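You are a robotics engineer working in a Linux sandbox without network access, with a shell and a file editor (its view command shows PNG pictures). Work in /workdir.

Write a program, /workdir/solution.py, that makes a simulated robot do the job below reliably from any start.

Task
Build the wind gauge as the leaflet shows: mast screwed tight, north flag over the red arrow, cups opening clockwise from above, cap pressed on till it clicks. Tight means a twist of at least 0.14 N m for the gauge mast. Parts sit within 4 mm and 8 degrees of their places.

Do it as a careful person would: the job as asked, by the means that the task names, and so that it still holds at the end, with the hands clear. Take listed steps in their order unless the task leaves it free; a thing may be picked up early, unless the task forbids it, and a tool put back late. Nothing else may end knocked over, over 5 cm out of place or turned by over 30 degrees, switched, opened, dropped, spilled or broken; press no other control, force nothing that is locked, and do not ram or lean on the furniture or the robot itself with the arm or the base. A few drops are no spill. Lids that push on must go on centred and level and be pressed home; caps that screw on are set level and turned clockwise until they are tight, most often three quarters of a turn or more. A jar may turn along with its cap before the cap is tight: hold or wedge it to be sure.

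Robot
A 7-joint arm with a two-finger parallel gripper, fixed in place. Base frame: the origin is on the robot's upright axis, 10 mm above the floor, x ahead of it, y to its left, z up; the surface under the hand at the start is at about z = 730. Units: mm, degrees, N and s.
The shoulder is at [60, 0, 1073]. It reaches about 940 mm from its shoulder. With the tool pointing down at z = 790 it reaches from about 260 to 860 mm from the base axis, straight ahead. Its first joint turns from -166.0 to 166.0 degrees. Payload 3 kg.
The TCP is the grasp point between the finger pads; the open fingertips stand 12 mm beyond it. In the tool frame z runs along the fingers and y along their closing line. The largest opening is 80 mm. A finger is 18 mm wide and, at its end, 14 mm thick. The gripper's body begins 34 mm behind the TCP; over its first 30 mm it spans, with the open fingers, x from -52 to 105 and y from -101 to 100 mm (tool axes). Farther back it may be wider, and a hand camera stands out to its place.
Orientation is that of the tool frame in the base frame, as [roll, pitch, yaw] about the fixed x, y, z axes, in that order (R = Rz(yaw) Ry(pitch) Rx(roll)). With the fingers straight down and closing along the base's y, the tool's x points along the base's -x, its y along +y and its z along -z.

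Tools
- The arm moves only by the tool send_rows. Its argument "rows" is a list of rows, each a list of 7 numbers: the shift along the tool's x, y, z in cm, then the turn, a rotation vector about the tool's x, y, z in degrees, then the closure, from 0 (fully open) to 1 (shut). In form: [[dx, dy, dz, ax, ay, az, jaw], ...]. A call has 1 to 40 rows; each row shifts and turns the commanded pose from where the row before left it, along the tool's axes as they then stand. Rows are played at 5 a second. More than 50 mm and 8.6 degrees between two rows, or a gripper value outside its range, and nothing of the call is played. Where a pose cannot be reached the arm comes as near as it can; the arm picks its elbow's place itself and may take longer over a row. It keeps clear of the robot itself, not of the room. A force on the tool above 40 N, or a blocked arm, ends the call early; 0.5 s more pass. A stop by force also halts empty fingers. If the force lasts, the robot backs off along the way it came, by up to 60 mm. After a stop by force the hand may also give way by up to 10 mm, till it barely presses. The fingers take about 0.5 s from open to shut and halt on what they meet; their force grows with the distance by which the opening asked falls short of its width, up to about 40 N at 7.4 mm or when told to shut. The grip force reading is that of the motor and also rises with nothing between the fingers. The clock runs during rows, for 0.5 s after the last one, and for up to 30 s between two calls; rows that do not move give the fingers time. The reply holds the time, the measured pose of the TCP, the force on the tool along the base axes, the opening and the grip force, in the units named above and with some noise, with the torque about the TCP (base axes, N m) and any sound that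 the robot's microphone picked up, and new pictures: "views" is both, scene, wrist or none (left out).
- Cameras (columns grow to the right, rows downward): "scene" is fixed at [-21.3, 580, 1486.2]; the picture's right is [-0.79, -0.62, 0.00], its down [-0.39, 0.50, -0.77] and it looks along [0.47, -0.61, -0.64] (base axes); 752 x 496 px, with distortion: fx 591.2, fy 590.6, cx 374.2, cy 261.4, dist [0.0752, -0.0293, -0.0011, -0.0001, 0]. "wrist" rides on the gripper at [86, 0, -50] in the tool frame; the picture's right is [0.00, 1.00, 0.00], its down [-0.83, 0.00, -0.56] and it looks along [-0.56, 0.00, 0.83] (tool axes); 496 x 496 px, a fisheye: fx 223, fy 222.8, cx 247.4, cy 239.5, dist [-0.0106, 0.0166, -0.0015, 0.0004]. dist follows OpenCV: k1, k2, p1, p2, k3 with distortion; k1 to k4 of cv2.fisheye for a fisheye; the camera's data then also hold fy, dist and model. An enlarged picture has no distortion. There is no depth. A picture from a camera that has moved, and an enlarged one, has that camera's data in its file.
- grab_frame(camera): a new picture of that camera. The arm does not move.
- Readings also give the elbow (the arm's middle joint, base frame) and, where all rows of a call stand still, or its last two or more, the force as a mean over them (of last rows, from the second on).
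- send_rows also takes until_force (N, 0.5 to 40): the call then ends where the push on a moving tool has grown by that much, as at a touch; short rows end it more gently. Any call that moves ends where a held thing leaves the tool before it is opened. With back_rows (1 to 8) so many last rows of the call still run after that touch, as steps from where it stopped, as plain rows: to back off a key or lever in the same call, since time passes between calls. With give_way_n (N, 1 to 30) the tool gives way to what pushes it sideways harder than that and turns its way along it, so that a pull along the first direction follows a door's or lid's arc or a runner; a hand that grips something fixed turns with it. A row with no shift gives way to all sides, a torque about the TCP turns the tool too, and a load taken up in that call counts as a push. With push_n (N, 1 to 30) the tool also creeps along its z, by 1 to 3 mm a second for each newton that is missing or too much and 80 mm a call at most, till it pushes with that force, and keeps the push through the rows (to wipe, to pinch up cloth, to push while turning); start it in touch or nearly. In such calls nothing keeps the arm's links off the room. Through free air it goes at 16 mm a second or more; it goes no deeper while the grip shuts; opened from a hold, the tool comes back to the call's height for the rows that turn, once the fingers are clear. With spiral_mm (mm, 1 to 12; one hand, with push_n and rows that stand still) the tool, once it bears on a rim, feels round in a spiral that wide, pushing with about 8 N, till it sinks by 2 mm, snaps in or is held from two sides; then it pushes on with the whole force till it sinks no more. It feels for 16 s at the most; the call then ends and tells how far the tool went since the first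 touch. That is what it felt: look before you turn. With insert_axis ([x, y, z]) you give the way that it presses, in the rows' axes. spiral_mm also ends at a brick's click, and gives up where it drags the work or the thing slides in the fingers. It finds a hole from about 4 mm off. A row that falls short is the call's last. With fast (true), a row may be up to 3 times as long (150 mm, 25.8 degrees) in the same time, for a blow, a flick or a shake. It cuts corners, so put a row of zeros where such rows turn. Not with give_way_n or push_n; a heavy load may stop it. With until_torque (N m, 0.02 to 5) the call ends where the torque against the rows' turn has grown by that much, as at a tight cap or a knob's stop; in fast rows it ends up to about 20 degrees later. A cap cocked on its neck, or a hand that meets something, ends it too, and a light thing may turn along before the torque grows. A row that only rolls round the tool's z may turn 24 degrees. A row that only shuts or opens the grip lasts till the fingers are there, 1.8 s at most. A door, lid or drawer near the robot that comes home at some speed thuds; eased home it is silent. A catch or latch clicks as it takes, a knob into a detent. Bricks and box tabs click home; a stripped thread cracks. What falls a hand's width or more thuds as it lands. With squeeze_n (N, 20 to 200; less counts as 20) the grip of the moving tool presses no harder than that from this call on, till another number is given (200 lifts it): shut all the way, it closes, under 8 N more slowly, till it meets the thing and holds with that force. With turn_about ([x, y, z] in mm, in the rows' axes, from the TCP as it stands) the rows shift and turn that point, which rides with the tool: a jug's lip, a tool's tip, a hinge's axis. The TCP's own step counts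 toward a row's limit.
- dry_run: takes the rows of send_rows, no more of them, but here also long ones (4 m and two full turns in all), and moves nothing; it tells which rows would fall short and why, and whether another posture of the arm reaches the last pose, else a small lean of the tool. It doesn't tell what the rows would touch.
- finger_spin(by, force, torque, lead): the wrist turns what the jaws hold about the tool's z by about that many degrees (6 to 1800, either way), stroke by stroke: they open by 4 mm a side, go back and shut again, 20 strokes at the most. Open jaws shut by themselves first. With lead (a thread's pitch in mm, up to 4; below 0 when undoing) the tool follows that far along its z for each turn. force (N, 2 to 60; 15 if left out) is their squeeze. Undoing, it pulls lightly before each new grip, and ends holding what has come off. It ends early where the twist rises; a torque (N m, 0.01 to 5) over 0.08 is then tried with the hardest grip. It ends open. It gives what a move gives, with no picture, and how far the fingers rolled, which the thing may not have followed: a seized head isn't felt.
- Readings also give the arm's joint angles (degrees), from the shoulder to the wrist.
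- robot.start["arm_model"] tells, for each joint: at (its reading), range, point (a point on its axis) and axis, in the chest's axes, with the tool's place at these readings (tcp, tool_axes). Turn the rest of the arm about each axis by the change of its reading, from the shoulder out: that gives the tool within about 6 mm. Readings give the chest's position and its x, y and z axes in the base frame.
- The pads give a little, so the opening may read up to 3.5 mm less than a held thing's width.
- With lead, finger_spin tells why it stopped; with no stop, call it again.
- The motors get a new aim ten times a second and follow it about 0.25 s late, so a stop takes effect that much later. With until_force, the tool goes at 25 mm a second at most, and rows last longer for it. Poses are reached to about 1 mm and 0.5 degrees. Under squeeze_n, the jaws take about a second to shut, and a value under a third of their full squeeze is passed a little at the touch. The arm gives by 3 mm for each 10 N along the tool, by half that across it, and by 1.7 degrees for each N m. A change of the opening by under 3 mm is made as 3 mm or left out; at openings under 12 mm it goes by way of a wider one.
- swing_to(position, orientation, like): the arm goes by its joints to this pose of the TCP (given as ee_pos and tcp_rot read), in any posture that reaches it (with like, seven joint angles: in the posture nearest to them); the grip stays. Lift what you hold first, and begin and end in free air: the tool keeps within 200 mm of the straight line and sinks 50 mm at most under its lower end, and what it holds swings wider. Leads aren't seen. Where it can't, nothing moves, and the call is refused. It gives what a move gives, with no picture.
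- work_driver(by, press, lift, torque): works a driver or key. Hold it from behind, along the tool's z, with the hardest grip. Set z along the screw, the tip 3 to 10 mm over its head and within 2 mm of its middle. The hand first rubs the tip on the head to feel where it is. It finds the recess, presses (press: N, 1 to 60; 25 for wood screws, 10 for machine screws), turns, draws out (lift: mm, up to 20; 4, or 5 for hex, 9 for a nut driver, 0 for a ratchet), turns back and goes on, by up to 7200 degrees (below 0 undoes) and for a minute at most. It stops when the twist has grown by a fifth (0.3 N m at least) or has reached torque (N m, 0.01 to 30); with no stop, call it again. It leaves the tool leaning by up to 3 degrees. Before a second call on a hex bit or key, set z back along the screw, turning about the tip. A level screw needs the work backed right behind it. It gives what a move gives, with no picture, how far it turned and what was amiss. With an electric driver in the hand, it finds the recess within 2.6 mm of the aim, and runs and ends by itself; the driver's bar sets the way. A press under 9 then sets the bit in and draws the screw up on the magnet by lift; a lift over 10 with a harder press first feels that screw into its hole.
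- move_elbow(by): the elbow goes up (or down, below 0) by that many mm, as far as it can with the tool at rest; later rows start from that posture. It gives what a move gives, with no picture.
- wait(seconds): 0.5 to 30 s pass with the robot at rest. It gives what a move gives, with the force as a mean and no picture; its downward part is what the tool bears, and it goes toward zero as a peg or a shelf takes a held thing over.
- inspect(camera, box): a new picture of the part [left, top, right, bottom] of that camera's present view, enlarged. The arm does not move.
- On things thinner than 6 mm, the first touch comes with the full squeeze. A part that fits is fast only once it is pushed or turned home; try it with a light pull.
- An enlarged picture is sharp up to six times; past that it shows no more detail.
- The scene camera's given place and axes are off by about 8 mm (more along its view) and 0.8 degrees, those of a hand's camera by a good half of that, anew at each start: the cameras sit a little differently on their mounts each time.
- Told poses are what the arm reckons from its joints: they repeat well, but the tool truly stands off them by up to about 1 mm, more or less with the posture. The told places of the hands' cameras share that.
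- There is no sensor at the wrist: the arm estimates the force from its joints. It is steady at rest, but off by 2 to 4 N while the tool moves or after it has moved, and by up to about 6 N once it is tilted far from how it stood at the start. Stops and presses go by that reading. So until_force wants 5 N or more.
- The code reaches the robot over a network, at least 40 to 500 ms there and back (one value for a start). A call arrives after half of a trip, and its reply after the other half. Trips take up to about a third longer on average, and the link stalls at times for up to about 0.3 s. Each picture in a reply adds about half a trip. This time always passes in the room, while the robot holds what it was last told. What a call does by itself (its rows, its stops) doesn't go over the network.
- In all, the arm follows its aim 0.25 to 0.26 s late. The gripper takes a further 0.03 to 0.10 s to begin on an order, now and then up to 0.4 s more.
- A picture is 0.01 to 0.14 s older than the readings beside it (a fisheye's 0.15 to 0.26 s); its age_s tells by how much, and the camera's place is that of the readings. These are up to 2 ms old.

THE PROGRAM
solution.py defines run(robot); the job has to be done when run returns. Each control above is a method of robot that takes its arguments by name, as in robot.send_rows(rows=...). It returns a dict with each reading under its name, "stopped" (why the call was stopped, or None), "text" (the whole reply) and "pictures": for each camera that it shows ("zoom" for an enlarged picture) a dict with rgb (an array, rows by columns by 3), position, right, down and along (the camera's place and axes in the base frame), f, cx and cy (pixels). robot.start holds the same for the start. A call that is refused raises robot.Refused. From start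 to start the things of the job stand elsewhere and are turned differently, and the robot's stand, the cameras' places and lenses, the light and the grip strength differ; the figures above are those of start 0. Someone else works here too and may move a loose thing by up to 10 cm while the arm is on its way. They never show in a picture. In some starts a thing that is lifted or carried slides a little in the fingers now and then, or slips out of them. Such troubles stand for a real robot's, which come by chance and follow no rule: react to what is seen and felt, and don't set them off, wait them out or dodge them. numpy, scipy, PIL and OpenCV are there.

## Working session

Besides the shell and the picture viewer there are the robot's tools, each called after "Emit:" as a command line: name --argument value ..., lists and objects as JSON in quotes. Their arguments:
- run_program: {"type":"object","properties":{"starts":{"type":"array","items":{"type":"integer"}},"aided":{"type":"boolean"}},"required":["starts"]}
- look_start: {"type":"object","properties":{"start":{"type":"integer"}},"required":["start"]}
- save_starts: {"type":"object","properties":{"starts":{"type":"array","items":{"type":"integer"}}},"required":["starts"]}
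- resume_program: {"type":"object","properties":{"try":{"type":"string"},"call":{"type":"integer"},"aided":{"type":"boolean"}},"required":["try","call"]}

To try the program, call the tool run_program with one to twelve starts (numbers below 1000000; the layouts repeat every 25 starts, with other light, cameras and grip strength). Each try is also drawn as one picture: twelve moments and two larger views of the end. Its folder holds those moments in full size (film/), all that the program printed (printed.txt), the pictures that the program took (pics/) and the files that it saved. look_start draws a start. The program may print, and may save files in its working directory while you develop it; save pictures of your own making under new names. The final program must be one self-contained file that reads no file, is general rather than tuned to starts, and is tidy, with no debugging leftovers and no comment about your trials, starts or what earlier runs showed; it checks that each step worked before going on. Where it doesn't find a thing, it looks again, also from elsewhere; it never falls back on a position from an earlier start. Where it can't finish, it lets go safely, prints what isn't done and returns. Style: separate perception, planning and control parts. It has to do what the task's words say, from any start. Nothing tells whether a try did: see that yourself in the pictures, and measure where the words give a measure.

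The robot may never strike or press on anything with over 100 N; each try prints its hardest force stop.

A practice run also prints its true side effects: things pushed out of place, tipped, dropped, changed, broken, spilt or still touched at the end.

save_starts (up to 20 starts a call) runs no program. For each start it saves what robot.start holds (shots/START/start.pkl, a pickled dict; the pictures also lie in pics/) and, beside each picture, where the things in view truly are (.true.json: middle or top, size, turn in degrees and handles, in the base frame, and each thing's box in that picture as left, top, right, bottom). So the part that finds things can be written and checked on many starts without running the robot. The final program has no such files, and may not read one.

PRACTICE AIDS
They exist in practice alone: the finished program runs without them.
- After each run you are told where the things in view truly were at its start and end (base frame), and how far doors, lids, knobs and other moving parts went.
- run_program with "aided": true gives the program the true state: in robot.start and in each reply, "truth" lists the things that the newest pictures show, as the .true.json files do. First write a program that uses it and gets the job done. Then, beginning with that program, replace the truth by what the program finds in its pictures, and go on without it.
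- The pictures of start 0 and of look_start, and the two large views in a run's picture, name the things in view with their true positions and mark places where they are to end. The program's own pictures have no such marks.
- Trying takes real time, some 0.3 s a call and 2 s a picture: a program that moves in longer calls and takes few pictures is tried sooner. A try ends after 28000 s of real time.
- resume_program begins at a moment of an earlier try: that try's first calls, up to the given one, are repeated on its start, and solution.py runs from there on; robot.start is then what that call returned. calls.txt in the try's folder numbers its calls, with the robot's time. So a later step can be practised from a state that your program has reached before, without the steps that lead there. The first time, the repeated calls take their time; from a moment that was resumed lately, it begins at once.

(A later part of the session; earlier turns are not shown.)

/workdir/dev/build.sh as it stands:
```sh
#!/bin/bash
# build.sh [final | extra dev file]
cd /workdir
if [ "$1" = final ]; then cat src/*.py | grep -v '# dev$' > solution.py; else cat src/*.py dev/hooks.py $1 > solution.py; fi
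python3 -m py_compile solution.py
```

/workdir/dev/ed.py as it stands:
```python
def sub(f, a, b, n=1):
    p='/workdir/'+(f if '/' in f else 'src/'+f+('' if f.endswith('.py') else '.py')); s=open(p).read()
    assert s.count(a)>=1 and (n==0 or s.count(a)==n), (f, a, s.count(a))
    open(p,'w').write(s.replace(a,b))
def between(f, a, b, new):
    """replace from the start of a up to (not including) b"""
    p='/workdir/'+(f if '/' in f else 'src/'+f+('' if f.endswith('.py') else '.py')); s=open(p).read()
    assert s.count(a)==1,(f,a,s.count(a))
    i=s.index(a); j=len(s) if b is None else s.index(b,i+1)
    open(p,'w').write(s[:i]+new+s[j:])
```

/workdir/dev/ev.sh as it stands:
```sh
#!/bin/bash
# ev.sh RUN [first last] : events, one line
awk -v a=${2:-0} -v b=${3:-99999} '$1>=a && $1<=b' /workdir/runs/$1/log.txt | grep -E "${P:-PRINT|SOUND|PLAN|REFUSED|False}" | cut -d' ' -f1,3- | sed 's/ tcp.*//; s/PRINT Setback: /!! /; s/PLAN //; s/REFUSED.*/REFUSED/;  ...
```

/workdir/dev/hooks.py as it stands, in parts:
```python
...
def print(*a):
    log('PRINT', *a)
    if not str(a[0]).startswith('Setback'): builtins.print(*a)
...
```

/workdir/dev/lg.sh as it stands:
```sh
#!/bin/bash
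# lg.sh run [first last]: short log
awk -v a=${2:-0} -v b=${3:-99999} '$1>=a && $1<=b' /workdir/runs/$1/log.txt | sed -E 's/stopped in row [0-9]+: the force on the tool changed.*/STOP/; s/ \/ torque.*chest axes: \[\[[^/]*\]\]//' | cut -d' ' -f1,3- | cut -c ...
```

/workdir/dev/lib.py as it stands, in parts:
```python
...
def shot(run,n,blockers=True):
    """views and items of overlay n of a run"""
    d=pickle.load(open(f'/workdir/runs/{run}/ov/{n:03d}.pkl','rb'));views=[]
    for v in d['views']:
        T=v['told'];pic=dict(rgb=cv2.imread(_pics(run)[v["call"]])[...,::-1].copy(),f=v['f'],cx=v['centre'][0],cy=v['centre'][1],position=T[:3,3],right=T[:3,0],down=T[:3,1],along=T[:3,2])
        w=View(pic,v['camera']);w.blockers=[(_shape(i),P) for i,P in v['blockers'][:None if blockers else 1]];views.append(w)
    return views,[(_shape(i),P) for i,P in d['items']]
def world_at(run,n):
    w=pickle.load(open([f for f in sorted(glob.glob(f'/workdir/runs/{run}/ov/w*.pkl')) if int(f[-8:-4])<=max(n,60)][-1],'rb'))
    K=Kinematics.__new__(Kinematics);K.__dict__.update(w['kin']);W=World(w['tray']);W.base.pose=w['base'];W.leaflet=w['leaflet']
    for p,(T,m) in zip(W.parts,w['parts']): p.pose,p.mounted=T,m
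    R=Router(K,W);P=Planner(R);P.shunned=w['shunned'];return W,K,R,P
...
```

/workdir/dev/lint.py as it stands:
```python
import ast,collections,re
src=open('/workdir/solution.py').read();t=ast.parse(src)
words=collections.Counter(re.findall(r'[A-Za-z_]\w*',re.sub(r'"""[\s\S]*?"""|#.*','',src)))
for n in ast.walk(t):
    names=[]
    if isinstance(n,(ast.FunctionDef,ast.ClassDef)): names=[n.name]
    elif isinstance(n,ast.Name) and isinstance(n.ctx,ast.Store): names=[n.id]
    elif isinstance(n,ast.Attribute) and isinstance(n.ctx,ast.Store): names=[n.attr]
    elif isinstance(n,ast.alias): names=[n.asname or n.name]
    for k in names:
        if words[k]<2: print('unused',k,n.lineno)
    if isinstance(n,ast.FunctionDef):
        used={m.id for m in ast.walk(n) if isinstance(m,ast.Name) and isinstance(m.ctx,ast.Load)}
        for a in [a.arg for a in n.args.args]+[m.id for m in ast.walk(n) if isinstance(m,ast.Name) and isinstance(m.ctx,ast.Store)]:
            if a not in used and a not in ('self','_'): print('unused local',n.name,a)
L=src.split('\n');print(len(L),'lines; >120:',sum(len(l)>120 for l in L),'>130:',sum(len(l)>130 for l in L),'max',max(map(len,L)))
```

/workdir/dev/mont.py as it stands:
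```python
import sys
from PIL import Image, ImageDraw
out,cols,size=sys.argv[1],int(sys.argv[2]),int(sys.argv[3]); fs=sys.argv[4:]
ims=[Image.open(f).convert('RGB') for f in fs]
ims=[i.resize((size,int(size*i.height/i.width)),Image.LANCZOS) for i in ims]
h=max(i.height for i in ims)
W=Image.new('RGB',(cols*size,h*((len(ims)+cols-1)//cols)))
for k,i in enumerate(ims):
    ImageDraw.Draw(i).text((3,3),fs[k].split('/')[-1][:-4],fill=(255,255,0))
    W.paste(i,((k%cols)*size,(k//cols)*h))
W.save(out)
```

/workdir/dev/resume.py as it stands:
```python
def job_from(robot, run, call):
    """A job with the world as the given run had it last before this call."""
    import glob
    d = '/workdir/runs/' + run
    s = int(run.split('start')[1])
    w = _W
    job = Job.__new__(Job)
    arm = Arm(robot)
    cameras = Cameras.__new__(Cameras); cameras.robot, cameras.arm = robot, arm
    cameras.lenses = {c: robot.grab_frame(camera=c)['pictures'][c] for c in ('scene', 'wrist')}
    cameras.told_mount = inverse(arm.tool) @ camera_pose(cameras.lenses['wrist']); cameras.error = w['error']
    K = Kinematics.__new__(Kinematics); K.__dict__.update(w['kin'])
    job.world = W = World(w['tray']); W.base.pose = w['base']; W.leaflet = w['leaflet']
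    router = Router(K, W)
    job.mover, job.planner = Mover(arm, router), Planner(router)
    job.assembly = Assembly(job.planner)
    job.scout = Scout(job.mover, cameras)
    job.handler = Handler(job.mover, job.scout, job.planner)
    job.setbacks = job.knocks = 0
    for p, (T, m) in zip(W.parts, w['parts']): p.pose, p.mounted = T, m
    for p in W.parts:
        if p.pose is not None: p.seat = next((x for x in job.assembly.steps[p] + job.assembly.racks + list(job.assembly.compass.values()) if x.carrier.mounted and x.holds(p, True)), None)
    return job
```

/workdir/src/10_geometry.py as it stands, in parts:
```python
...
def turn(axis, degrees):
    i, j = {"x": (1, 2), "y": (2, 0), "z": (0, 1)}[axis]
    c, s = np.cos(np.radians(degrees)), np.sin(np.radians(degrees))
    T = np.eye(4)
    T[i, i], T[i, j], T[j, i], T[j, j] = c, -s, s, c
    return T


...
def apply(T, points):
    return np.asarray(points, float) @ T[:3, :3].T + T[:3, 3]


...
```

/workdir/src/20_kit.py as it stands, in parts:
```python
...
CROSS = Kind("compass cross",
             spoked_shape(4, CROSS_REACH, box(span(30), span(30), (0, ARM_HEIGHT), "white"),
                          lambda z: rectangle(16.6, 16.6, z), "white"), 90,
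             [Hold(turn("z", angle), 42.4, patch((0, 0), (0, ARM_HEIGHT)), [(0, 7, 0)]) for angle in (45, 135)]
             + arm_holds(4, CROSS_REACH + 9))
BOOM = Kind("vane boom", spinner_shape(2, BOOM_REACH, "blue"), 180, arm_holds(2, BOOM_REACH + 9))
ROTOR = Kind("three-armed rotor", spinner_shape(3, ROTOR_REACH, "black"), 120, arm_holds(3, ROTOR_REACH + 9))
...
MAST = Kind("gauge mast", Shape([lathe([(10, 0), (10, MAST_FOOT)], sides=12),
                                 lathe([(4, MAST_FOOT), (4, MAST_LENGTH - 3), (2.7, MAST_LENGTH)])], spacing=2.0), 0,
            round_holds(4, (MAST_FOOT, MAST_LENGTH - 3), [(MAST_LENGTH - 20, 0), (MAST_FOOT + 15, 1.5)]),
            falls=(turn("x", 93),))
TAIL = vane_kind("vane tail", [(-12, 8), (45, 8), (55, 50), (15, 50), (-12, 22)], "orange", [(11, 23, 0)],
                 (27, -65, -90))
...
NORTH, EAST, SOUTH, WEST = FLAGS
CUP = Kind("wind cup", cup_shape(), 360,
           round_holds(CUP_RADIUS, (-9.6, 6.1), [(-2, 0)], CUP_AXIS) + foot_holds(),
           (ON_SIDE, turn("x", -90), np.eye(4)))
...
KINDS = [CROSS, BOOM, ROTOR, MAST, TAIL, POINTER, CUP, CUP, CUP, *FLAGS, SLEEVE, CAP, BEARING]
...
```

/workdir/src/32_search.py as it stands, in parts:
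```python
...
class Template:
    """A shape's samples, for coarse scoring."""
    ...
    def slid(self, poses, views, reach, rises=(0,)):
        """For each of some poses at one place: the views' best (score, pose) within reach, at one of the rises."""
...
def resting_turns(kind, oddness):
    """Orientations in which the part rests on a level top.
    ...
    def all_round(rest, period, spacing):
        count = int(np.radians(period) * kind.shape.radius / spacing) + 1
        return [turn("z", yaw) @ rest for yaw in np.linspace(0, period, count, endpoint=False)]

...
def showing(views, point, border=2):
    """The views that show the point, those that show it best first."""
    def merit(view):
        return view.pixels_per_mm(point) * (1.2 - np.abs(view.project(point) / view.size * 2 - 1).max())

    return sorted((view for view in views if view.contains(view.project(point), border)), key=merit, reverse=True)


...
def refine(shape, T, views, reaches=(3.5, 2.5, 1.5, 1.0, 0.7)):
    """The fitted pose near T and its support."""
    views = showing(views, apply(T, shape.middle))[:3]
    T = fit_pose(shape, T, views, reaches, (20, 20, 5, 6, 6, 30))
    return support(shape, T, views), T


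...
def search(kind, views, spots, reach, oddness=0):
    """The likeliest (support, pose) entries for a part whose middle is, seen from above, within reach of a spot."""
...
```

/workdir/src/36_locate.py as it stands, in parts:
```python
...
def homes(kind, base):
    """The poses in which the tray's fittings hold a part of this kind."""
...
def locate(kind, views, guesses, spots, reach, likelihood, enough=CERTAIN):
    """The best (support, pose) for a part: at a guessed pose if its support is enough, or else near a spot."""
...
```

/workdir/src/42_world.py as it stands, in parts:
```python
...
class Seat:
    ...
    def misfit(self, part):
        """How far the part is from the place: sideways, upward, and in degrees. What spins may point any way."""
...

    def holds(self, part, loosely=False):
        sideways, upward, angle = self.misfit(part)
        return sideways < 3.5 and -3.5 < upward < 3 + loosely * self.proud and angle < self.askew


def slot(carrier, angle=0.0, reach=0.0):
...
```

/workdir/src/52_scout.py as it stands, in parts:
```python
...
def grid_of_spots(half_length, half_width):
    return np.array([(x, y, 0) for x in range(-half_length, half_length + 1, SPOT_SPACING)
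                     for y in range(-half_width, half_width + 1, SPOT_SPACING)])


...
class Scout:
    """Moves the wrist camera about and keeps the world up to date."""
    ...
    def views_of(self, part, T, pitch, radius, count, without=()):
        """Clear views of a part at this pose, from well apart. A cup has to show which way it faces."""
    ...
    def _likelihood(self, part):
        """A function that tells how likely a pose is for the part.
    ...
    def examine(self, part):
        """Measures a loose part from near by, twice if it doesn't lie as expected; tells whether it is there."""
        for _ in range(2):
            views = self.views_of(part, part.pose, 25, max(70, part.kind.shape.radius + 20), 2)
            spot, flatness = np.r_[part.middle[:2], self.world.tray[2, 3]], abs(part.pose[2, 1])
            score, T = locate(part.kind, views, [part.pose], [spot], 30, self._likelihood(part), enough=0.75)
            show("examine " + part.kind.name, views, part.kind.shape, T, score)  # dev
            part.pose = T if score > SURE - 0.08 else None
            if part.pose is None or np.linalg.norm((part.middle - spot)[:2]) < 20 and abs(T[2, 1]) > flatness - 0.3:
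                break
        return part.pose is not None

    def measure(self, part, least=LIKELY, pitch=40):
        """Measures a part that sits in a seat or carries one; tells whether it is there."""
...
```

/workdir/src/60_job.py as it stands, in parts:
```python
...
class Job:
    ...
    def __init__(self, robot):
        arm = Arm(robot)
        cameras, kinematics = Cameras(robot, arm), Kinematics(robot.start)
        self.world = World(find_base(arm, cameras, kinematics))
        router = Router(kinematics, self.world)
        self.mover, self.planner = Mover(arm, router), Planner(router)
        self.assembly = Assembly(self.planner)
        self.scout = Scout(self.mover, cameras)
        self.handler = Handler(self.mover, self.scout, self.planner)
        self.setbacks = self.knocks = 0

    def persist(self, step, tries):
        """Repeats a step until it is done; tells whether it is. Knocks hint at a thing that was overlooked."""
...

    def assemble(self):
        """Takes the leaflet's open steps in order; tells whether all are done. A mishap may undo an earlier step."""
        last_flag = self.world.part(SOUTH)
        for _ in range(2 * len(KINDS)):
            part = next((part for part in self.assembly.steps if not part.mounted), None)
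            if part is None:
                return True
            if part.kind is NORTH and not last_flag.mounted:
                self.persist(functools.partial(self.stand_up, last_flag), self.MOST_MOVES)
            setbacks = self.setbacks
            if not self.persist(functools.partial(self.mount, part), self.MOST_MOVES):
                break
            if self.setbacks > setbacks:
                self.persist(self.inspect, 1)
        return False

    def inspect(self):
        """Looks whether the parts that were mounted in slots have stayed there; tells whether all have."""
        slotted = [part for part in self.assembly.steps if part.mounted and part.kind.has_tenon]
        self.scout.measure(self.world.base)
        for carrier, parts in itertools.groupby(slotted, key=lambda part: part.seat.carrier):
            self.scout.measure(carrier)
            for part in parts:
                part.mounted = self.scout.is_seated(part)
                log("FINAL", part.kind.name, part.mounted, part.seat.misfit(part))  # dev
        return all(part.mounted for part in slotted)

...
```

```bash
cd /workdir && cat > /tmp/e.py <<'EOF'
exec(open('dev/ed.py').read())
sub('42_world','''    def holds(self, part, loosely=False):
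        sideways, upward, angle = self.misfit(part)
        return sideways < 3.5 and -3.5 < upward < 3 + loosely * self.proud and angle < self.askew
''','''    def holds(self, part, loosely=False):
        """Whether the part sits here. It can't stay just beside or below the place: that is an error of measure."""
        sideways, upward, angle = self.misfit(part)
        return sideways < 7 and -7 < upward < 3 + loosely * self.proud and angle < self.askew
''')
between('60_job','    def assemble(self):','    def inspect(self):','''    def assemble(self):
        """Takes the leaflet's open steps in order; tells whether it came to the end.

        A mishap may undo an earlier step. If that can't be put right, the later steps are still taken.
        """
        last_flag = self.world.part(SOUTH)
        for _ in range(2 * len(KINDS)):
            part = next((part for part in self.assembly.steps if not part.mounted and part not in self.given_up), None)
            if part is None:
                return True
            if part.kind is NORTH and not last_flag.mounted:
                self.persist(functools.partial(self.stand_up, last_flag), self.MOST_MOVES)
            setbacks = self.setbacks
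            if self.persist(functools.partial(self.mount, part), self.MOST_MOVES):
                self.done_once.add(part)
            elif part in self.done_once:
                self.given_up.add(part)
            else:
                break
            if self.setbacks > setbacks:
                self.persist(self.inspect, 1)
        return False

''')
sub('60_job','''        self.setbacks = self.knocks = 0
''','''        self.setbacks = self.knocks = 0
        self.done_once, self.given_up = set(), set()
''')
EOF
python3 /tmp/e.py; sed -n '/def assemble/,/def build/p' src/60_job.py | tail -22; sed -i 's/    job.setbacks = job.knocks = 0/&; job.done_once, job.given_up = set(), set()/' dev/resume.py; dev/ev.sh 030_start124; dev/ev.sh 030_start117
```

```text
            if self.persist(functools.partial(self.mount, part), self.MOST_MOVES):
                self.done_once.add(part)
            elif part in self.done_once:
                self.given_up.add(part)
            else:
                break
            if self.setbacks > setbacks:
                self.persist(self.inspect, 1)
        return False

    def inspect(self):
        """Looks whether the parts that were mounted in slots have stayed there; tells whether all have."""
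        slotted = [part for part in self.assembly.steps if part.mounted and part.kind.has_tenon]
        self.scout.measure(self.world.base)
        for carrier, parts in itertools.groupby(slotted, key=lambda part: part.seat.carrier):
            self.scout.measure(carrier)
            for part in parts:
                part.mounted = self.scout.is_seated(part)
                log("FINAL", part.kind.name, part.mounted, part.seat.misfit(part))  # dev
        return all(part.mounted for part in slotted)

    def build(self):
49 east flag -> park h2 c3.7 -20>-20;75 south flag -> park R c5.0 -3>-3;108 sleeve -> park h9 c1.2 +0>+0;132 cross -> base h0 c1.1 +0>+0;193 mast -> base h6 c1.2 +0>+0;213 !! a swing was stopped.;279 !! the mast is nowhere to be seen.;342 mast -> base h7 c3.0 +17>-69;404 mast -> base h5 c3.2 -24>+80;419 !! the jaws missed the mast.;432 mast -> base h6 c3.2 -19>+80;552 south flag -> cross h0 c6.2 -20>+80;597 south flag -> holder h1 c0.8 -5>-4;644 north flag -> cross h0 c4.1 +54>-44;707 west flag -> cross h0 c7.0 +35>-65;758 east flag -> cross h0 c2.6 -20>+80;813 south flag -> cross h1 c1.0 +0>+0;862 bearing -> mast h8 c3.0 +40>+40;914 boom -> mast h1 c2.7 -15>-14;968 pointer -> boom h0 c0.7 +0>+0;1020 tail -> boom h0 c0.7 +0>+3;1071 sleeve -> mast h10 c1.2 +0>+0;1122 rotor -> mast h1 c1.4 +0>+0;1141 !! the hand met something on its way out.;1150 rotor -> mast h1 c1.4 +0>+0;1255 cup -> rotor h5 c2.4 +25>-66;1309 cup -> park h6 c2.9 -1>+0;1322 !! the cup can't be brought to its place in this grip.;1335 cup -> rotor h9 c1.6 -10>+81;1464 cup -> rotor h8 c1.3 -10>-79;1484 REFUSED;1521 mast cap -> mast h8 c1.5 +0>+0;1570 SOUND ['heard: snap'];1666 PRINT The is built.;
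49 west flag -> park R c5.6 -3>-3;83 east flag -> park R c8.6 +36>+36;98 REFUSED;113 cross -> base h5 c1.4 +0>+0;128 !! the cross has not come up with the hand.;138 cross -> base h0 c1.5 +10>+10;193 mast -> base h0 c1.2 +0>+0;302 south flag -> park h2 c8.3 +0>+0;327 south flag -> cross h0 c5.6 -19>+80;371 south flag -> holder h0 c2.5 +40>+39;420 north flag -> park R c4.5 +3>+3;449 north flag -> cross h0 c6.6 -20>+79;467 REFUSED;495 north flag -> cross h1 c0.8 -5>-4;514 SOUND ['heard: thud'];514 !! a swing was stopped.;529 north flag -> park h0 c8.4 +0>+0;554 north flag -> cross h0 c5.7 -20>+80;600 north flag -> cross h1 c1.4 -30>-29;670 west flag -> park h0 c8.9 +0>+0;694 west flag -> cross h0 c6.5 -30>+69;737 west flag -> cross h1 c2.2 +5>+5;787 east flag -> park h0 c6.1 -5>-4;811 east flag -> cross h0 c3.6 -30>+69;873 sleeve -> park h1 c1.1 +0>+0;911 rotor -> park h1 c1.7 +0>+0;923 !! the hand met something on its way out.;946 rotor -> park h1 c1.7 +5>+5;980 !! the hand has no way to take the south flag.;986 south flag -> holder h0 c4.8 -15>-14;1027 south flag -> cross h1 c1.1 -10>-10;1113 bearing -> mast h10 c3.2 +40>+39;1166 boom -> mast h1 c2.5 -25>-25;1220 pointer -> boom h0 c0.7 +0>+0;1272 tail -> boom h0 c0.7 +0>+5;1323 sleeve -> mast h11 c1.2 +0>+0;1374 rotor -> mast h2 c1.4 +0>+0;1423 cup -> rotor h8 c2.7 +10>-82;1477 cup -> holder h4 c6.4 +55>-44;1519 cup -> rotor h6 c1.0 +0>-3;1572 cup -> park h7 c9.5 +45>+44;1585 REFUSED;1600 cup -> holder h4 c5.7 +59>-41;1645 cup -> rotor h5 c1.0 -14>+16;1665 SOUND ['heard: thud'];1665 !! a swing was stopped.;1681 cup -> holder h9 c6.8 +50>-57;1723 cup -> rotor h4 c1.1 -29>+31;1742 REFUSED;1863 mast cap -> mast h3 c1.6 +5>+4;1911 SOUND ['heard: snap'];2008 PRINT The is built.;
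```

```bash
cd /workdir && dev/lg.sh 030_start124 205 470 | grep -v 'stock [^g]' | cut -c1-110 | head -60
```

```text
205 #26 hover gauge mast 0.78 [0.8 -0.7 -0 -0.1 0 -0]
208 shut 7.80 8 [0.3 0.6 -0.3 -0 0.1 0.4]
211 #27 held gauge mast 0.85 [-0.6 -0.1 -0.4 0.1 0.4 0.3] 7.80
213 PRINT Setback: a swing was stopped.
222 #28 examine gauge mast 0.38
225 stock gauge mast 0.56 [463 190 738 -6 -1 -58]
225 #29 stock
231 #30 examine gauge mast 0.37
246 stock gauge mast 0.47 [795 364 732 -6 10 -1]
246 #31 stock
252 #32 examine gauge mast 0.27
267 stock gauge mast 0.62 [559 666 758 87 24 24]
267 #33 stock
273 #34 examine gauge mast 0.48
279 #35 examine gauge mast 0.42
279 PRINT Setback: the gauge mast is nowhere to be seen.
294 stock gauge mast 0.50 [342 885 761 89 30 29]
294 #36 stock
300 #37 examine gauge mast 0.29
315 stock gauge mast 0.70 [784 360 741 4 1 -35]
315 #38 stock
321 #39 examine gauge mast 0.40
321 PRINT Setback: the gauge mast is nowhere to be seen.
336 stock gauge mast 0.49 [476 214 745 19 121 115]
336 #40 stock
342 #41 examine gauge mast 0.47
342 PLAN gauge mast -> base h7 c3.0 +17>-69 tcp[-1.4 5.2 63.5]
348 #42 measure base 0.71 [-0.1 -0.4 0.3 -0 -0 0.1]
353 #43 hover gauge mast 0.36 [-0.6 0.2 -0.9 0 -1.4 -0.2]
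356 shut 7.80 8 [-0.7 0 0.1 -0.3 0 -0.2]
359 #44 held gauge mast 0.43 [-0.9 0.2 0.5 0 5.2 -0.7] 7.80
365 #45 held gauge mast 0.45 [-0.1 -0.1 -0 0 -0.1 0] 7.80
365 #46 carrier base 0.53 [0 0 0 -0 0 0]
367 align [0.1 -0.5 3.4] 0.39 [-1.3 -2.7 1.4]
368 enter [-1 -0.1 -4.5] [-3.9 -1.9 1.5] None
369 home [-1.2 -0 0.2] [-3.5 -1.8 1] None
380 #47 measure base 0.73 [0.2 0.3 -0.6 0 0 -0.1]
386 #48 measure gauge mast 0.07 [-0.1 -0 0.1 0.2 -0.2 -0]
392 #49 measure gauge mast 0.11 [0.3 -0 -0 -0.1 0.8 -0]
398 #50 examine gauge mast 0.47
404 #51 examine gauge mast 0.54
404 PLAN gauge mast -> base h5 c3.2 -24>+80 tcp[1.2 4.3 62.2]
410 #52 measure base 0.68 [-0.4 -0.8 0.2 0 -0 0.1]
415 #53 hover gauge mast 0.53 [0.3 -0 -0 0 -0 0]
418 shut 19.10 8 [0.3 0.2 -1.5 -0.1 0.2 -0.1]
419 PRINT Setback: the jaws missed the gauge mast.
426 #54 examine gauge mast 0.62
432 #55 examine gauge mast 0.75
432 PLAN gauge mast -> base h6 c3.2 -19>+80 tcp[0 3 62.5]
438 #56 measure base 0.70 [0 0.4 0.5 -0 -0 -0]
443 #57 hover gauge mast 0.85 [-0.4 -0 0.2 -0 0.1 -0]
446 shut 6.90 8 [-0 -0.2 -2.7 0.2 -0 0]
449 #58 held gauge mast 0.87 [0.1 -0.1 0.1 0.1 7.2 -0] 6.90
455 #59 held gauge mast 0.82 [-0.1 0.2 -0 -0.1 1.8 0.3] 6.90
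455 #60 carrier base 0.62 [0.2 -0 -0 0 0 0.1]
458 align [0.3 -0.6 3.2] 0.45 [-1.1 -2.1 -0.1]
459 enter [-0.2 -0.6 -3.6] [-1.6 -3.1 4.4] None
460 home [-0.2 -0.6 1.5] [-2.6 -4.1 9.4] None
470 #61 measure base 0.77 [0.4 -0.1 -0.5 -0 0 -0.7]
```

```bash
cd /workdir/runs/030_start124/ov; python3 /workdir/dev/mont.py /workdir/pics/a.png 4 400 028_0.jpg 029_0.jpg 041_0.jpg 041_1.jpg 044_0.jpg 051_0.jpg 053_0.jpg 055_0.jpg; cd /workdir; sed -n '1,92p' src/36_locate.py; grep -n -A4 '^MAST = ' src/20_kit.py; sed -n '/^def resting_turns/,$p' src/32_search.py
```

```text
LIKELY, SURE, CERTAIN = 0.3, 0.5, 0.57


def levelled(kind, T, views):
    """(Support, pose) with the part set flat, where it is nearly so and the views bear that out as well."""
    middle = apply(T, kind.shape.middle)
    views = showing(views, middle)[:3]
    score = support(kind.shape, T, views)
    if not kind.period and abs(T[2, 2]) < 0.7:
        T = T @ turn("z", heading(T[2, :2]) - 90)
    if kind.period == 180 and T[2, 1] < -0.5:
        T = T @ turn("z", 180)
    rests = [rest @ twin for rest in kind.rests + kind.falls for twin in kind.twins()]
    up = max((T[:3, :3] @ rest[2, :3] for rest in rests), key=lambda v: v[2])
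    tilt = angle_between(up, UP)
    stands_on_tenon = kind.has_tenon and T[2, 2] > 0.7
    if np.radians(tilt) * kind.shape.radius < 5 and not stands_on_tenon:
        flat = from_vector(np.r_[middle, unit(np.cross(up, UP)) * tilt]) @ shift(*-middle) @ T
        flat = fit_pose(kind.shape, flat, views, (2, 1.2, 0.7), LEVEL)
        flat_score = support(kind.shape, flat, views)
        if flat_score > score - 0.03:
            return flat_score, flat
    return score, T


def homes(kind, base):
    """The poses in which the tray's fittings hold a part of this kind."""
    if kind is MAST:
        return [base @ MAST_RING]
    if kind in (TAIL, POINTER):
        return [base @ holder @ shift(z=ARM_HEIGHT) @ turn("z", yaw) for holder in HOLDERS for yaw in (0, 180)]
    return []


def polished(kind, T, views):
    """The best of the fits that begin a little off this pose."""
    middle = apply(T, kind.shape.middle)
    jolts = np.random.default_rng(0).normal(0, (2, 2, 4) + (160 / kind.shape.radius,) * 3, (14, 6))
    return max((refine(kind.shape, shift(*middle) @ from_vector(jolt) @ shift(*-middle) @ T, views) for jolt in jolts),
               key=lambda fit: fit[0])


def lookalikes(kind, T, views, most_spin):
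    """Other poses with much the same outline: a cap upturned, or a cup spun to where the views show its foot."""
    if kind is CAP:
        return [T @ shift(z=CAP_HEIGHT + rise) @ UPSIDE_DOWN for rise in (-2, 0, 2)]
    if kind is CUP and any(np.sum(kind.shape.edge[visible_edges(kind.shape, T, view), 2] < 8) >= 25 for view in views):
        return [T @ CUP_AXIS @ turn("z", angle) @ inverse(CUP_AXIS) for angle in range(-most_spin, most_spin + 1, 3)]
    return []


def exposure(shape, T, views):
    """The largest share of the shape that one of the views has a clear line to."""
    points = apply(T, thinned(shape.skin, 40))
    return max((np.mean(view.contains(view.project(points)) & ~view.hidden(points)) for view in views), default=0.0)


def distinctness(kind, T, views):
    """Less than 1 for a flag at this pose if its colour spreads all about it, as it does on a cloth."""
    middle = apply(T, kind.shape.middle)
    shares = []
    for view in showing(views, middle)[:3] if kind in FLAGS else ():
        ring = view.project(middle + np.array(circle(kind.shape.radius + 5, 0)) @ view.camera[:3, :3].T)
        shares.append(sample(view.paints[main_paint(paint_numbers(kind.shape))], ring[None]) > 0.8)
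    return min(1.0, 1.1 - np.mean(shares)) if shares else 1.0


def locate(kind, views, guesses, spots, reach, likelihood, enough=CERTAIN):
    """The best (support, pose) for a part: at a guessed pose if its support is enough, or else near a spot."""
    def guessed():
        tried = [refine(kind.shape, T, views) for T in guesses]
        return [right_side_up(fit, views) if kind is CUP else fit for fit in tried]

    def best_polished():
        return [polished(kind, T, views) for score, T in fits[:4] if score > LIKELY - 0.05]

    def ranked_with(found):
        weighed = [(score * likelihood(T) * distinctness(kind, T, views), T)
                   for score, T in found if exposure(kind.shape, T, views) > 0.45]
        return sorted(fits + [fit for fit in weighed if fit[0] > 0], key=lambda fit: -fit[0])

    fits = []
    for stage in (guessed, functools.partial(search, kind, views, spots, reach), best_polished,
                  functools.partial(search, kind, views, spots, reach, 1 if len(spots) > 1 else 2), best_polished):
        fits = ranked_with(stage())
        if fits and fits[0][0] > enough:
            break
    if not fits:
        return 0.0, None
    fits = ranked_with([refine(kind.shape, T, views) for T in lookalikes(kind, fits[0][1], views, 180)])
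180:MAST = Kind("gauge mast", Shape([lathe([(10, 0), (10, MAST_FOOT)], sides=12),
181-                                 lathe([(4, MAST_FOOT), (4, MAST_LENGTH - 3), (2.7, MAST_LENGTH)])], spacing=2.0), 0,
182-            round_holds(4, (MAST_FOOT, MAST_LENGTH - 3), [(MAST_LENGTH - 20, 0), (MAST_FOOT + 15, 1.5)]),
183-            falls=(turn("x", 93),))
184-TAIL = vane_kind("vane tail", [(-12, 8), (45, 8), (55, 50), (15, 50), (-12, 22)], "orange", [(11, 23, 0)],
def resting_turns(kind, oddness):
    """Orientations in which the part rests on a level top.

    With an oddness of 0 they are the usual ones; with 1 it has fallen or leans on something, with 2 it may do both.
    """
    def all_round(rest, period, spacing):
        count = int(np.radians(period) * kind.shape.radius / spacing) + 1
        return [turn("z", yaw) @ rest for yaw in np.linspace(0, period, count, endpoint=False)]

    turns = []
    for rest in kind.falls if oddness else kind.rests:
        turns += all_round(rest, kind.period if abs(rest[2, 2]) > 0.99 else 360, 4.5)
    leaning = ((), kind.rests, kind.rests + kind.falls)[oddness]
    for rest, lean in itertools.product(leaning, (22, 45) if kind.shape.radius < 60 else (9,)):
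        for way in np.arange(0, (kind.period or 1) if abs(rest[2, 2]) > 0.99 else 360, 45):
            turns += all_round(turn("x", lean) @ turn("z", way) @ rest, 360, 6.5)
    return turns


def set_down(shape, turned, spot):
    """The pose with this orientation whose middle is over the spot and whose lowest point is on its level."""
    middle = apply(turned, shape.middle)
    return shift(spot[0] - middle[0], spot[1] - middle[1], spot[2] - (shape.corners @ turned[2, :3]).min()) @ turned


def showing(views, point, border=2):
    """The views that show the point, those that show it best first."""
    def merit(view):
        return view.pixels_per_mm(point) * (1.2 - np.abs(view.project(point) / view.size * 2 - 1).max())

    return sorted((view for view in views if view.contains(view.project(point), border)), key=merit, reverse=True)


def distinct(scored, shape, count, at_one_place):
    """The best of (score, pose, ...) entries, leaving out those that are much like better ones."""
    kept, middles = [], []
    for entry in sorted(scored, key=lambda e: -e[0]):
        T = entry[1] @ shift(*shape.middle)
        gaps = np.reshape([gap(T, other) for other in middles], (-1, 2))
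        if not np.any(np.all(gaps < (7, 25), axis=1)) and np.sum(gaps[:, 0] < 35) < at_one_place:
            kept.append(entry)
            middles.append(T)
            if len(kept) == count:
                break
    return kept


def refine(shape, T, views, reaches=(3.5, 2.5, 1.5, 1.0, 0.7)):
    """The fitted pose near T and its support."""
    views = showing(views, apply(T, shape.middle))[:3]
    T = fit_pose(shape, T, views, reaches, (20, 20, 5, 6, 6, 30))
    return support(shape, T, views), T


def ring_evidence(T, views):
    """How clearly the views show the ring in a cup's bottom where this pose puts it."""
    radii, angles = np.meshgrid(np.arange(17.0, 23.5, 0.3), np.radians(np.arange(0, 360, 6)))
    ring = np.stack([radii * np.cos(angles), np.full_like(radii, 10.6), CUP_CENTRE + radii * np.sin(angles)], axis=-1)
    offsets = [(x, 0, z) for x, z in itertools.product(np.linspace(-1.2, 1.2, 5), repeat=2)]

    def roundness(view, offset):
        slopes = np.diff(sample(view.tone, view.project(apply(T, ring + offset))).mean(axis=2), axis=1)
        return np.linalg.norm(np.mean(slopes / (np.linalg.norm(slopes, axis=1, keepdims=True) + 4), axis=0))

    facing = [view for view in views if abs(unit(view.eye - T[:3, 3]) @ T[:3, 1]) > 0.55]
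    return sum(max(roundness(view, offset) for offset in offsets) for view in facing) / max(len(facing), 1)


def right_side_up(fit, views):
    """A cup's outline is nearly the same either way round; the ring in its bottom tells which way it faces."""
    views = showing(views, apply(fit[1], CUP.shape.middle))[:3]
    other = refine(CUP.shape, fit[1] @ shift(y=-2) @ turn("z", 180), views)
    return max(fit, other, key=lambda entry: entry[0] + ring_evidence(entry[1], views)) if views else fit


def arrow_north(fit, views):
    """The base's outline is the same after each quarter turn; the red arrow tells which way it faces."""
    marks = BASE.shape.skin[BASE.shape.skin_paint == ARROW.paint]

    def redness(T):
        return max(sample(view.paints[RED], view.project(apply(T, marks))[None]).mean() for view in views)

    T = max((fit[1] @ quarter for quarter in spoke_turns(4)), key=redness)
    return fit[0] * min(1.0, 2 * redness(T)), T


def search(kind, views, spots, reach, oddness=0):
    """The likeliest (support, pose) entries for a part whose middle is, seen from above, within reach of a spot."""
    template = Template(kind.shape)
    turns = resting_turns(kind, oddness)
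    guesses = []
    for spot in spots:
        near = showing(views, spot, 20)[:3] or showing(views, spot, -30)[:1]
        if any(template.may_show(view, spot, reach) for view in near):
            rises = (0, -4, 4, -9, 8, 13, -14, 18) if len(near) > 1 else (0,)
            guesses += template.slid([set_down(kind.shape, turned, spot) for turned in turns], near, reach, rises)
    fits = []
    for _, T in distinct(guesses, kind.shape, *((10, 8) if len(spots) == 1 else (40, 5))):
        near = showing(views, apply(T, kind.shape.middle))[:3]
        starts = [T] + [P for _, P in (template.slid([T], near, 12) if near else ())]
        fit = max((refine(kind.shape, P, views) for P in starts), key=lambda entry: entry[0])
        disambiguate = {CUP: right_side_up, BASE: arrow_north}.get(kind)
        fits.append(disambiguate(fit, views) if disambiguate and fit[0] > 0.3 else fit)
    return sorted(fits, key=lambda fit: -fit[0])


def red_spots(view, level):
    """Where on this level the view shows patches of red."""
    _, _, stats, centres = cv2.connectedComponentsWithStats((view.paints[RED] > 0.6).astype(np.uint8))
    largest = 1 + np.argsort(-stats[1:, cv2.CC_STAT_AREA])[:15]
    return view.on_level(centres[largest], level)
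```

View /workdir/pics/a.png

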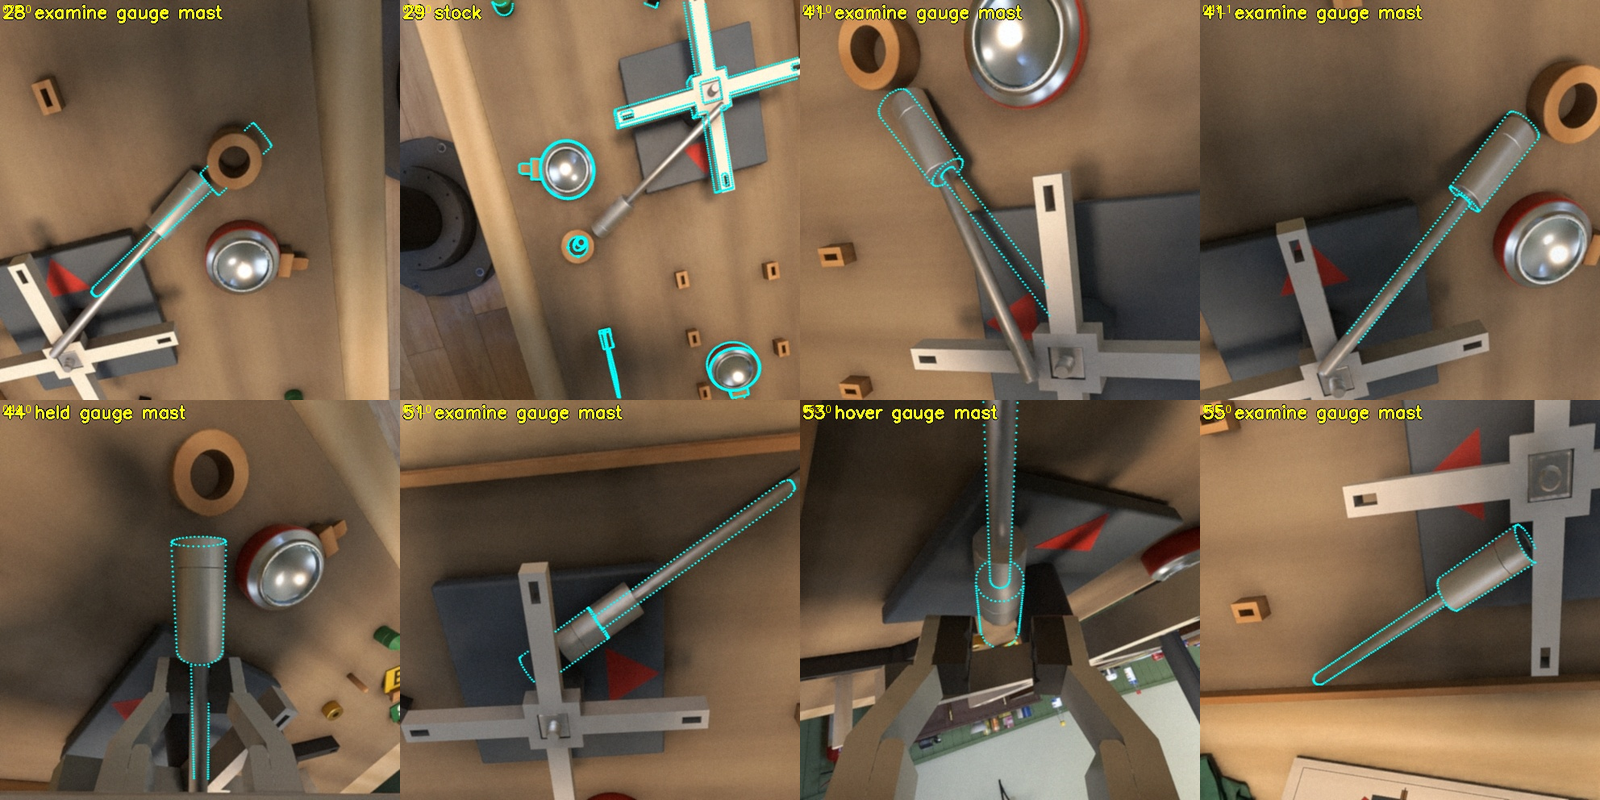

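```bash
cd /workdir && cat > /tmp/e.py <<'EOF'
exec(open('dev/ed.py').read())
sub('32_search','''    turns = []
    for rest in kind.falls if oddness else kind.rests:''','''    if kind is MAST and oddness:
        return [T for tilt in range(12, 112, 9) for T in all_round(turn("x", tilt), 360, 5 / np.sin(np.radians(tilt)))]
    turns = []
    for rest in kind.falls if oddness else kind.rests:''')
sub('32_search','else (9,)):','else (9, 18, 27, 36)):')
EOF
python3 /tmp/e.py; cat dev/examtest.py; time python3 dev/examtest.py 'mast' 030_start124; cat > /tmp/t.py <<'EOF'
exec(open('/workdir/dev/lib.py').read())
print([(k.name,[len(resting_turns(k,o)) for o in range(3)]) for k in (MAST,CROSS,BOOM,ROTOR,TAIL,CUP,NORTH)])
run='030_start124';W,K,R,P=world_at(run,200);S=Scout.__new__(Scout);S.world=W;S.mistaken=[];m=W.part(MAST);m.pose=None
for n,spots in ((29,np.r_[464,193,W.tray[2,3]]+grid_of_spots(125,125)),(31,apply(W.tray,grid_of_spots(580,225)))):
    V,_=shot(run,n)
    for v in V: v.blockers=[b for b in v.blockers if b[0] is not MAST.shape]
    t=time.time();s,T=locate(MAST,V,homes(MAST,W.tray),spots,36,S._likelihood(m));print(n,round(s,2),T[:3,3],T[:3,2],time.time()-t)
EOF
python3 /tmp/t.py
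```

```text
exec(open('/workdir/dev/lib.py').read())
from multiprocessing import Pool
import re
def one(c):
    run,call,n,name,old=c;views,items=shot(run,n)
    if not items: return None
    kind=kind_of(name);T=items[0][1];W=World(shot(run,1)[1][0][1])
    for p in W.parts: p.pose=None
    sc=Scout.__new__(Scout);sc.world=W;sc.mistaken=[]
    t=time.time();spot=np.r_[apply(T,kind.shape.middle)[:2],W.tray[2,3]]
    s,P=locate(kind,views,[T],[spot],30,sc._likelihood(W.part(kind)),0.8)
    return run,n,name,old,s,err(kind,P,T) if P is not None else (99,99),time.time()-t,T[2,2],P[2,2] if P is not None else 0
cs=[]
for r in sys.argv[2:]:
    for d in sorted(glob.glob(f'/workdir/runs/{r}_start*')):
        for l in open(d+'/log.txt'):
            m=re.match(r'(\d+) \d+ #(\d+) examine (.*) ([\d.]+)$',l.strip())
            if m and re.search(sys.argv[1],m[3]) and 0.3<float(m[4])<(0.8 if 'cap' not in m[3] else 2): cs.append((os.path.basename(d),int(m[1]),int(m[2]),m[3],float(m[4])))
res=[r for r in Pool(2).map(one,cs,1) if r]
for run,n,name,old,s,e,t,a,b in res:
    if e[0]>1 or e[1]>3: print(run,n,name,old,'%.2f'%s,np.round(e,1),'%.0fs'%t,'%.1f %.1f'%(a,b))
print(len(res),np.mean([r[6] for r in res]))
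0 nan
[('gauge mast', [1, 950, 950]), ('compass cross', [30, 656, 656]), ('vane boom', [53, 1168, 1168]), ('three-armed rotor', [43, 1056, 1056]), ('vane tail', [65, 1045, 4645]), ('wind cup', [174, 1968, 1968]), ('north flag', [66, 830, 2030])]
29 0.64 [478.81 212.83 746.6 ] [0.29 0.95 0.13] 12.022479057312012
31 0.47 [795.04 363.72 731.62] [0.18 0.11 0.98] 126.85370969772339
numpy/_core/fromnumeric.py:3860: RuntimeWarning: Mean of empty slice.
  return _methods._mean(a, axis=axis, dtype=dtype,
numpy/_core/_methods.py:144: RuntimeWarning: invalid value encountered in scalar divide
  ret = ret.dtype.type(ret / rcount)

real	0m0.860s
user	0m0.605s
sys	0m0.140s
```

```bash
cd /workdir && sed -n '/^class Template/,/def slid/p' src/32_search.py; sed -n '/^def paint_support/,/^def resting/p' src/32_search.py; cat > /tmp/t.py <<'EOF'
exec(open('/workdir/dev/lib.py').read())
run='030_start124';W,K,R,P=world_at(run,200);S=Scout.__new__(Scout);S.world=W;S.mistaken=[];m=W.part(MAST);m.pose=None
ims=[]
for n in (41,28,50,51):
    V,it=shot(run,n);T=it[0][1]
    t=time.time();s,T=locate(MAST,V,[T],[np.r_[apply(T,MAST.shape.middle)[:2],W.tray[2,3]]],30,S._likelihood(m),.75);print(n,round(s,2),T[:3,3],T[:3,2],time.time()-t)
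    if n==41:G=T
for n in (28,29,31,33,36,38,40):
    V,_=shot(run,n)
    for v in V: v.blockers=[b for b in v.blockers if b[0] is not MAST.shape]
    near=showing(V,apply(G,MAST.shape.middle),20)[:3]
    print(n,refine(MAST.shape,G,V)[0],S._likelihood(m)(G),[s for s,_ in Template(MAST.shape).slid([G],near,6)])
EOF
python3 /tmp/t.py
```

```text
class Template:
    """A shape's samples, for coarse scoring."""

    def __init__(self, shape):
        self.shape = shape
        paints = paint_numbers(shape)
        self.painted = thinned(np.flatnonzero(paints >= 0), 200)
        self.paints = paints

    def may_show(self, view, spot, reach):
        """Whether the view has edges and the shape's main paint near the spot."""
        clues = view.clues(spot)
        x, y = (view.project(spot + 10 * UP) / clues.step).astype(int) + clues.BORDER
        steps = clues.steps((reach + 10) * view.pixels_per_mm(spot))
        window = clues.maps[:, y - steps:y + steps + 1, x - steps:x + steps + 1]
        likely = window[:DIRECTIONS].max(axis=0) > 100
        if len(self.painted):
            likely &= window[DIRECTIONS + main_paint(self.paints)] > 100
        return likely.sum() >= 6

    def scores(self, T, view, steps):
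        """The pose's score for every shift of up to so many steps across the view."""
        shape = self.shape
        clues = view.clues(apply(T, shape.middle))
        sight = unit(apply(inverse(T), view.eye) - shape.middle)
        left, right = shape.edge_left @ sight > 0, shape.edge_right @ sight > 0
        outline = np.flatnonzero((left ^ right) | (left & shape.edge_sharp))
        pixels, normals = edge_pixels(shape, T, view, thinned(outline, 110))
        layers = np.round(np.arctan2(normals[:, 1], normals[:, 0]) * DIRECTIONS / np.pi).astype(int) % DIRECTIONS
        skin = self.painted[shape.skin_normal[self.painted] @ sight > 0.3]
        paint = clues.scores(DIRECTIONS + self.paints[skin], view.project(apply(T, shape.skin[skin])), steps)
        return clues.scores(layers, pixels, steps) * (0.15 + paint)

    def slid(self, poses, views, reach, rises=(0,)):
def paint_support(shape, T, views):
    """The share of the shape's visible paint that the views show at this pose; its main paint has to show, too."""
    paints = paint_numbers(shape)
    numbers, values = [], []
    for view in views:
        index = visible_skin(shape, T, view)
        index = index[paints[index] >= 0]
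        x, y = view.project(apply(T, shape.skin[index])).round().astype(int).T
        numbers.extend(paints[index])
        values.extend(view.paints[paints[index], y, x])
    if not values:
        return 0.7
    main = np.array(values)[np.equal(numbers, main_paint(paints))]
    return float(min(np.mean(values), np.mean(main) + 0.1 if len(main) >= 20 else 1))


def support(shape, T, views):
    """How well the views bear out the pose, from 0 to 1."""
    return edge_support(shape, T, views) * min(1.0, 0.2 + 1.25 * paint_support(shape, T, views))


def resting_turns(kind, oddness):
41 0.76 [475.26 217.62 749.33] [0.28 0.87 0.4 ] 1.8310928344726562
28 0.45 [458.58 176.75 729.9 ] [0.28 0.88 0.37] 4.04149603843689
50 0.48 [494.21 400.31 791.41] [ 0.92 -0.33 -0.21] 4.502868175506592
51 0.79 [535.27 383.67 774.88] [ 0.93 -0.33 -0.18] 1.9810950756072998
28 0.4929294498734712 1.0 [np.float64(0.3865935828877005)]
29 0.4563135165156096 1.0 [np.float64(0.2774028520499109)]
31 0.5311302517715646 1.0 [np.float64(0.3253475935828877)]
33 0.520888341974547 1.0 [np.float64(0.3046078431372549)]
36 0.5956319196006574 1.0 [np.float64(0.3161633986928104)]
38 0.5474437578322197 1.0 [np.float64(0.3156922162804516)]
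40 0.5414770362406224 1.0 [np.float64(0.3316737967914439)]
```

```bash
cd /workdir && cat > /tmp/e.py <<'EOF'
exec(open('dev/ed.py').read())
sub('52_scout','''        for _ in range(2):
            views = self.views_of(part, part.pose, 25, max(70, part.kind.shape.radius + 20), 2)
''','''        radius = max(70, part.kind.shape.radius + 20)
        for _ in range(2):
            views = self.views_of(part, part.pose, 25, radius, 2)
''')
sub('52_scout','[spot], 30, self._likelihood(part), enough=0.75)','[spot], radius - 40, self._likelihood(part), enough=0.75)')
EOF
python3 /tmp/e.py; sed -i 's/\[spot\],30,/[spot],max(70,kind.shape.radius+20)-40,/' dev/examtest.py; time python3 dev/examtest.py 'mast$|cross|boom|rotor' 028 030; sed -n 6,20p src/32_search.py
```

```text
030_start124 28 gauge mast 0.38 0.52 [50.5 14. ] 4s 0.2 0.4
030_start124 30 gauge mast 0.37 0.61 [ 57.4 179.8] 4s -0.3 0.3
030_start124 35 gauge mast 0.42 0.43 [4.5 3. ] 3s 0.1 0.0
030_start124 39 gauge mast 0.4 0.40 [1.6 0.3] 3s -0.0 0.0
030_start124 41 gauge mast 0.47 0.76 [13.6 15.6] 4s 0.2 0.4
030_start124 50 gauge mast 0.47 0.73 [59.2  2.5] 5s -0.2 -0.2
030_start124 51 gauge mast 0.54 0.80 [22.3  0.8] 4s -0.2 -0.2
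16 3.801152065396309

# The ranges of hue, saturation and brightness (against the picture's median) in which each paint shows.
ANY = (-1000, 1000)
PAINTS = {"red": ((-12, 14), (0.48, 1), ANY), "orange": ((18, 32), (0.5, 1), ANY),
          "yellow": ((40, 64), (0.48, 1), ANY), "brass": ((38, 70), (0.1, 1), (0.6, 9)),
          "green": ((85, 165), (0.24, 1), ANY), "blue": ((195, 240), (0.26, 1), ANY),
          "purple": ((255, 325), (0.2, 1), ANY), "wood": ((21, 37), (0.48, 1), ANY),
          "white": (ANY, (0, 0.26), (0.75, 9)), "pale": (ANY, (0, 0.4), (0.6, 9)),
          "black": (ANY, (0, 0.5), (0, 0.62)), "slate": (ANY, (0, 0.2), (0.2, 1.3)), "steel": (ANY, (0, 0.24), ANY)}
# An upright sheet takes on the colour of the wood about it, and then shows in these ranges.
DULLED = {"green": ((46, 85), (0.24, 0.58), ANY), "yellow": ((36, 40), (0.74, 1), ANY),
          "purple": ((325, 365), (0.15, 0.45), ANY)}
RED = list(PAINTS).index("red")
GRID = 2.0
DIRECTIONS = 8
real	0m33.060s
user	1m1.754s
sys	0m0.382s
```

```bash
cd /workdir && dev/build.sh final && python3 dev/lint.py | tail -3 && cp -r src old/src_031 && dev/build.sh
```

```text
unused run 2980
2987 lines; >120: 0 >130: 0 max 120
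```

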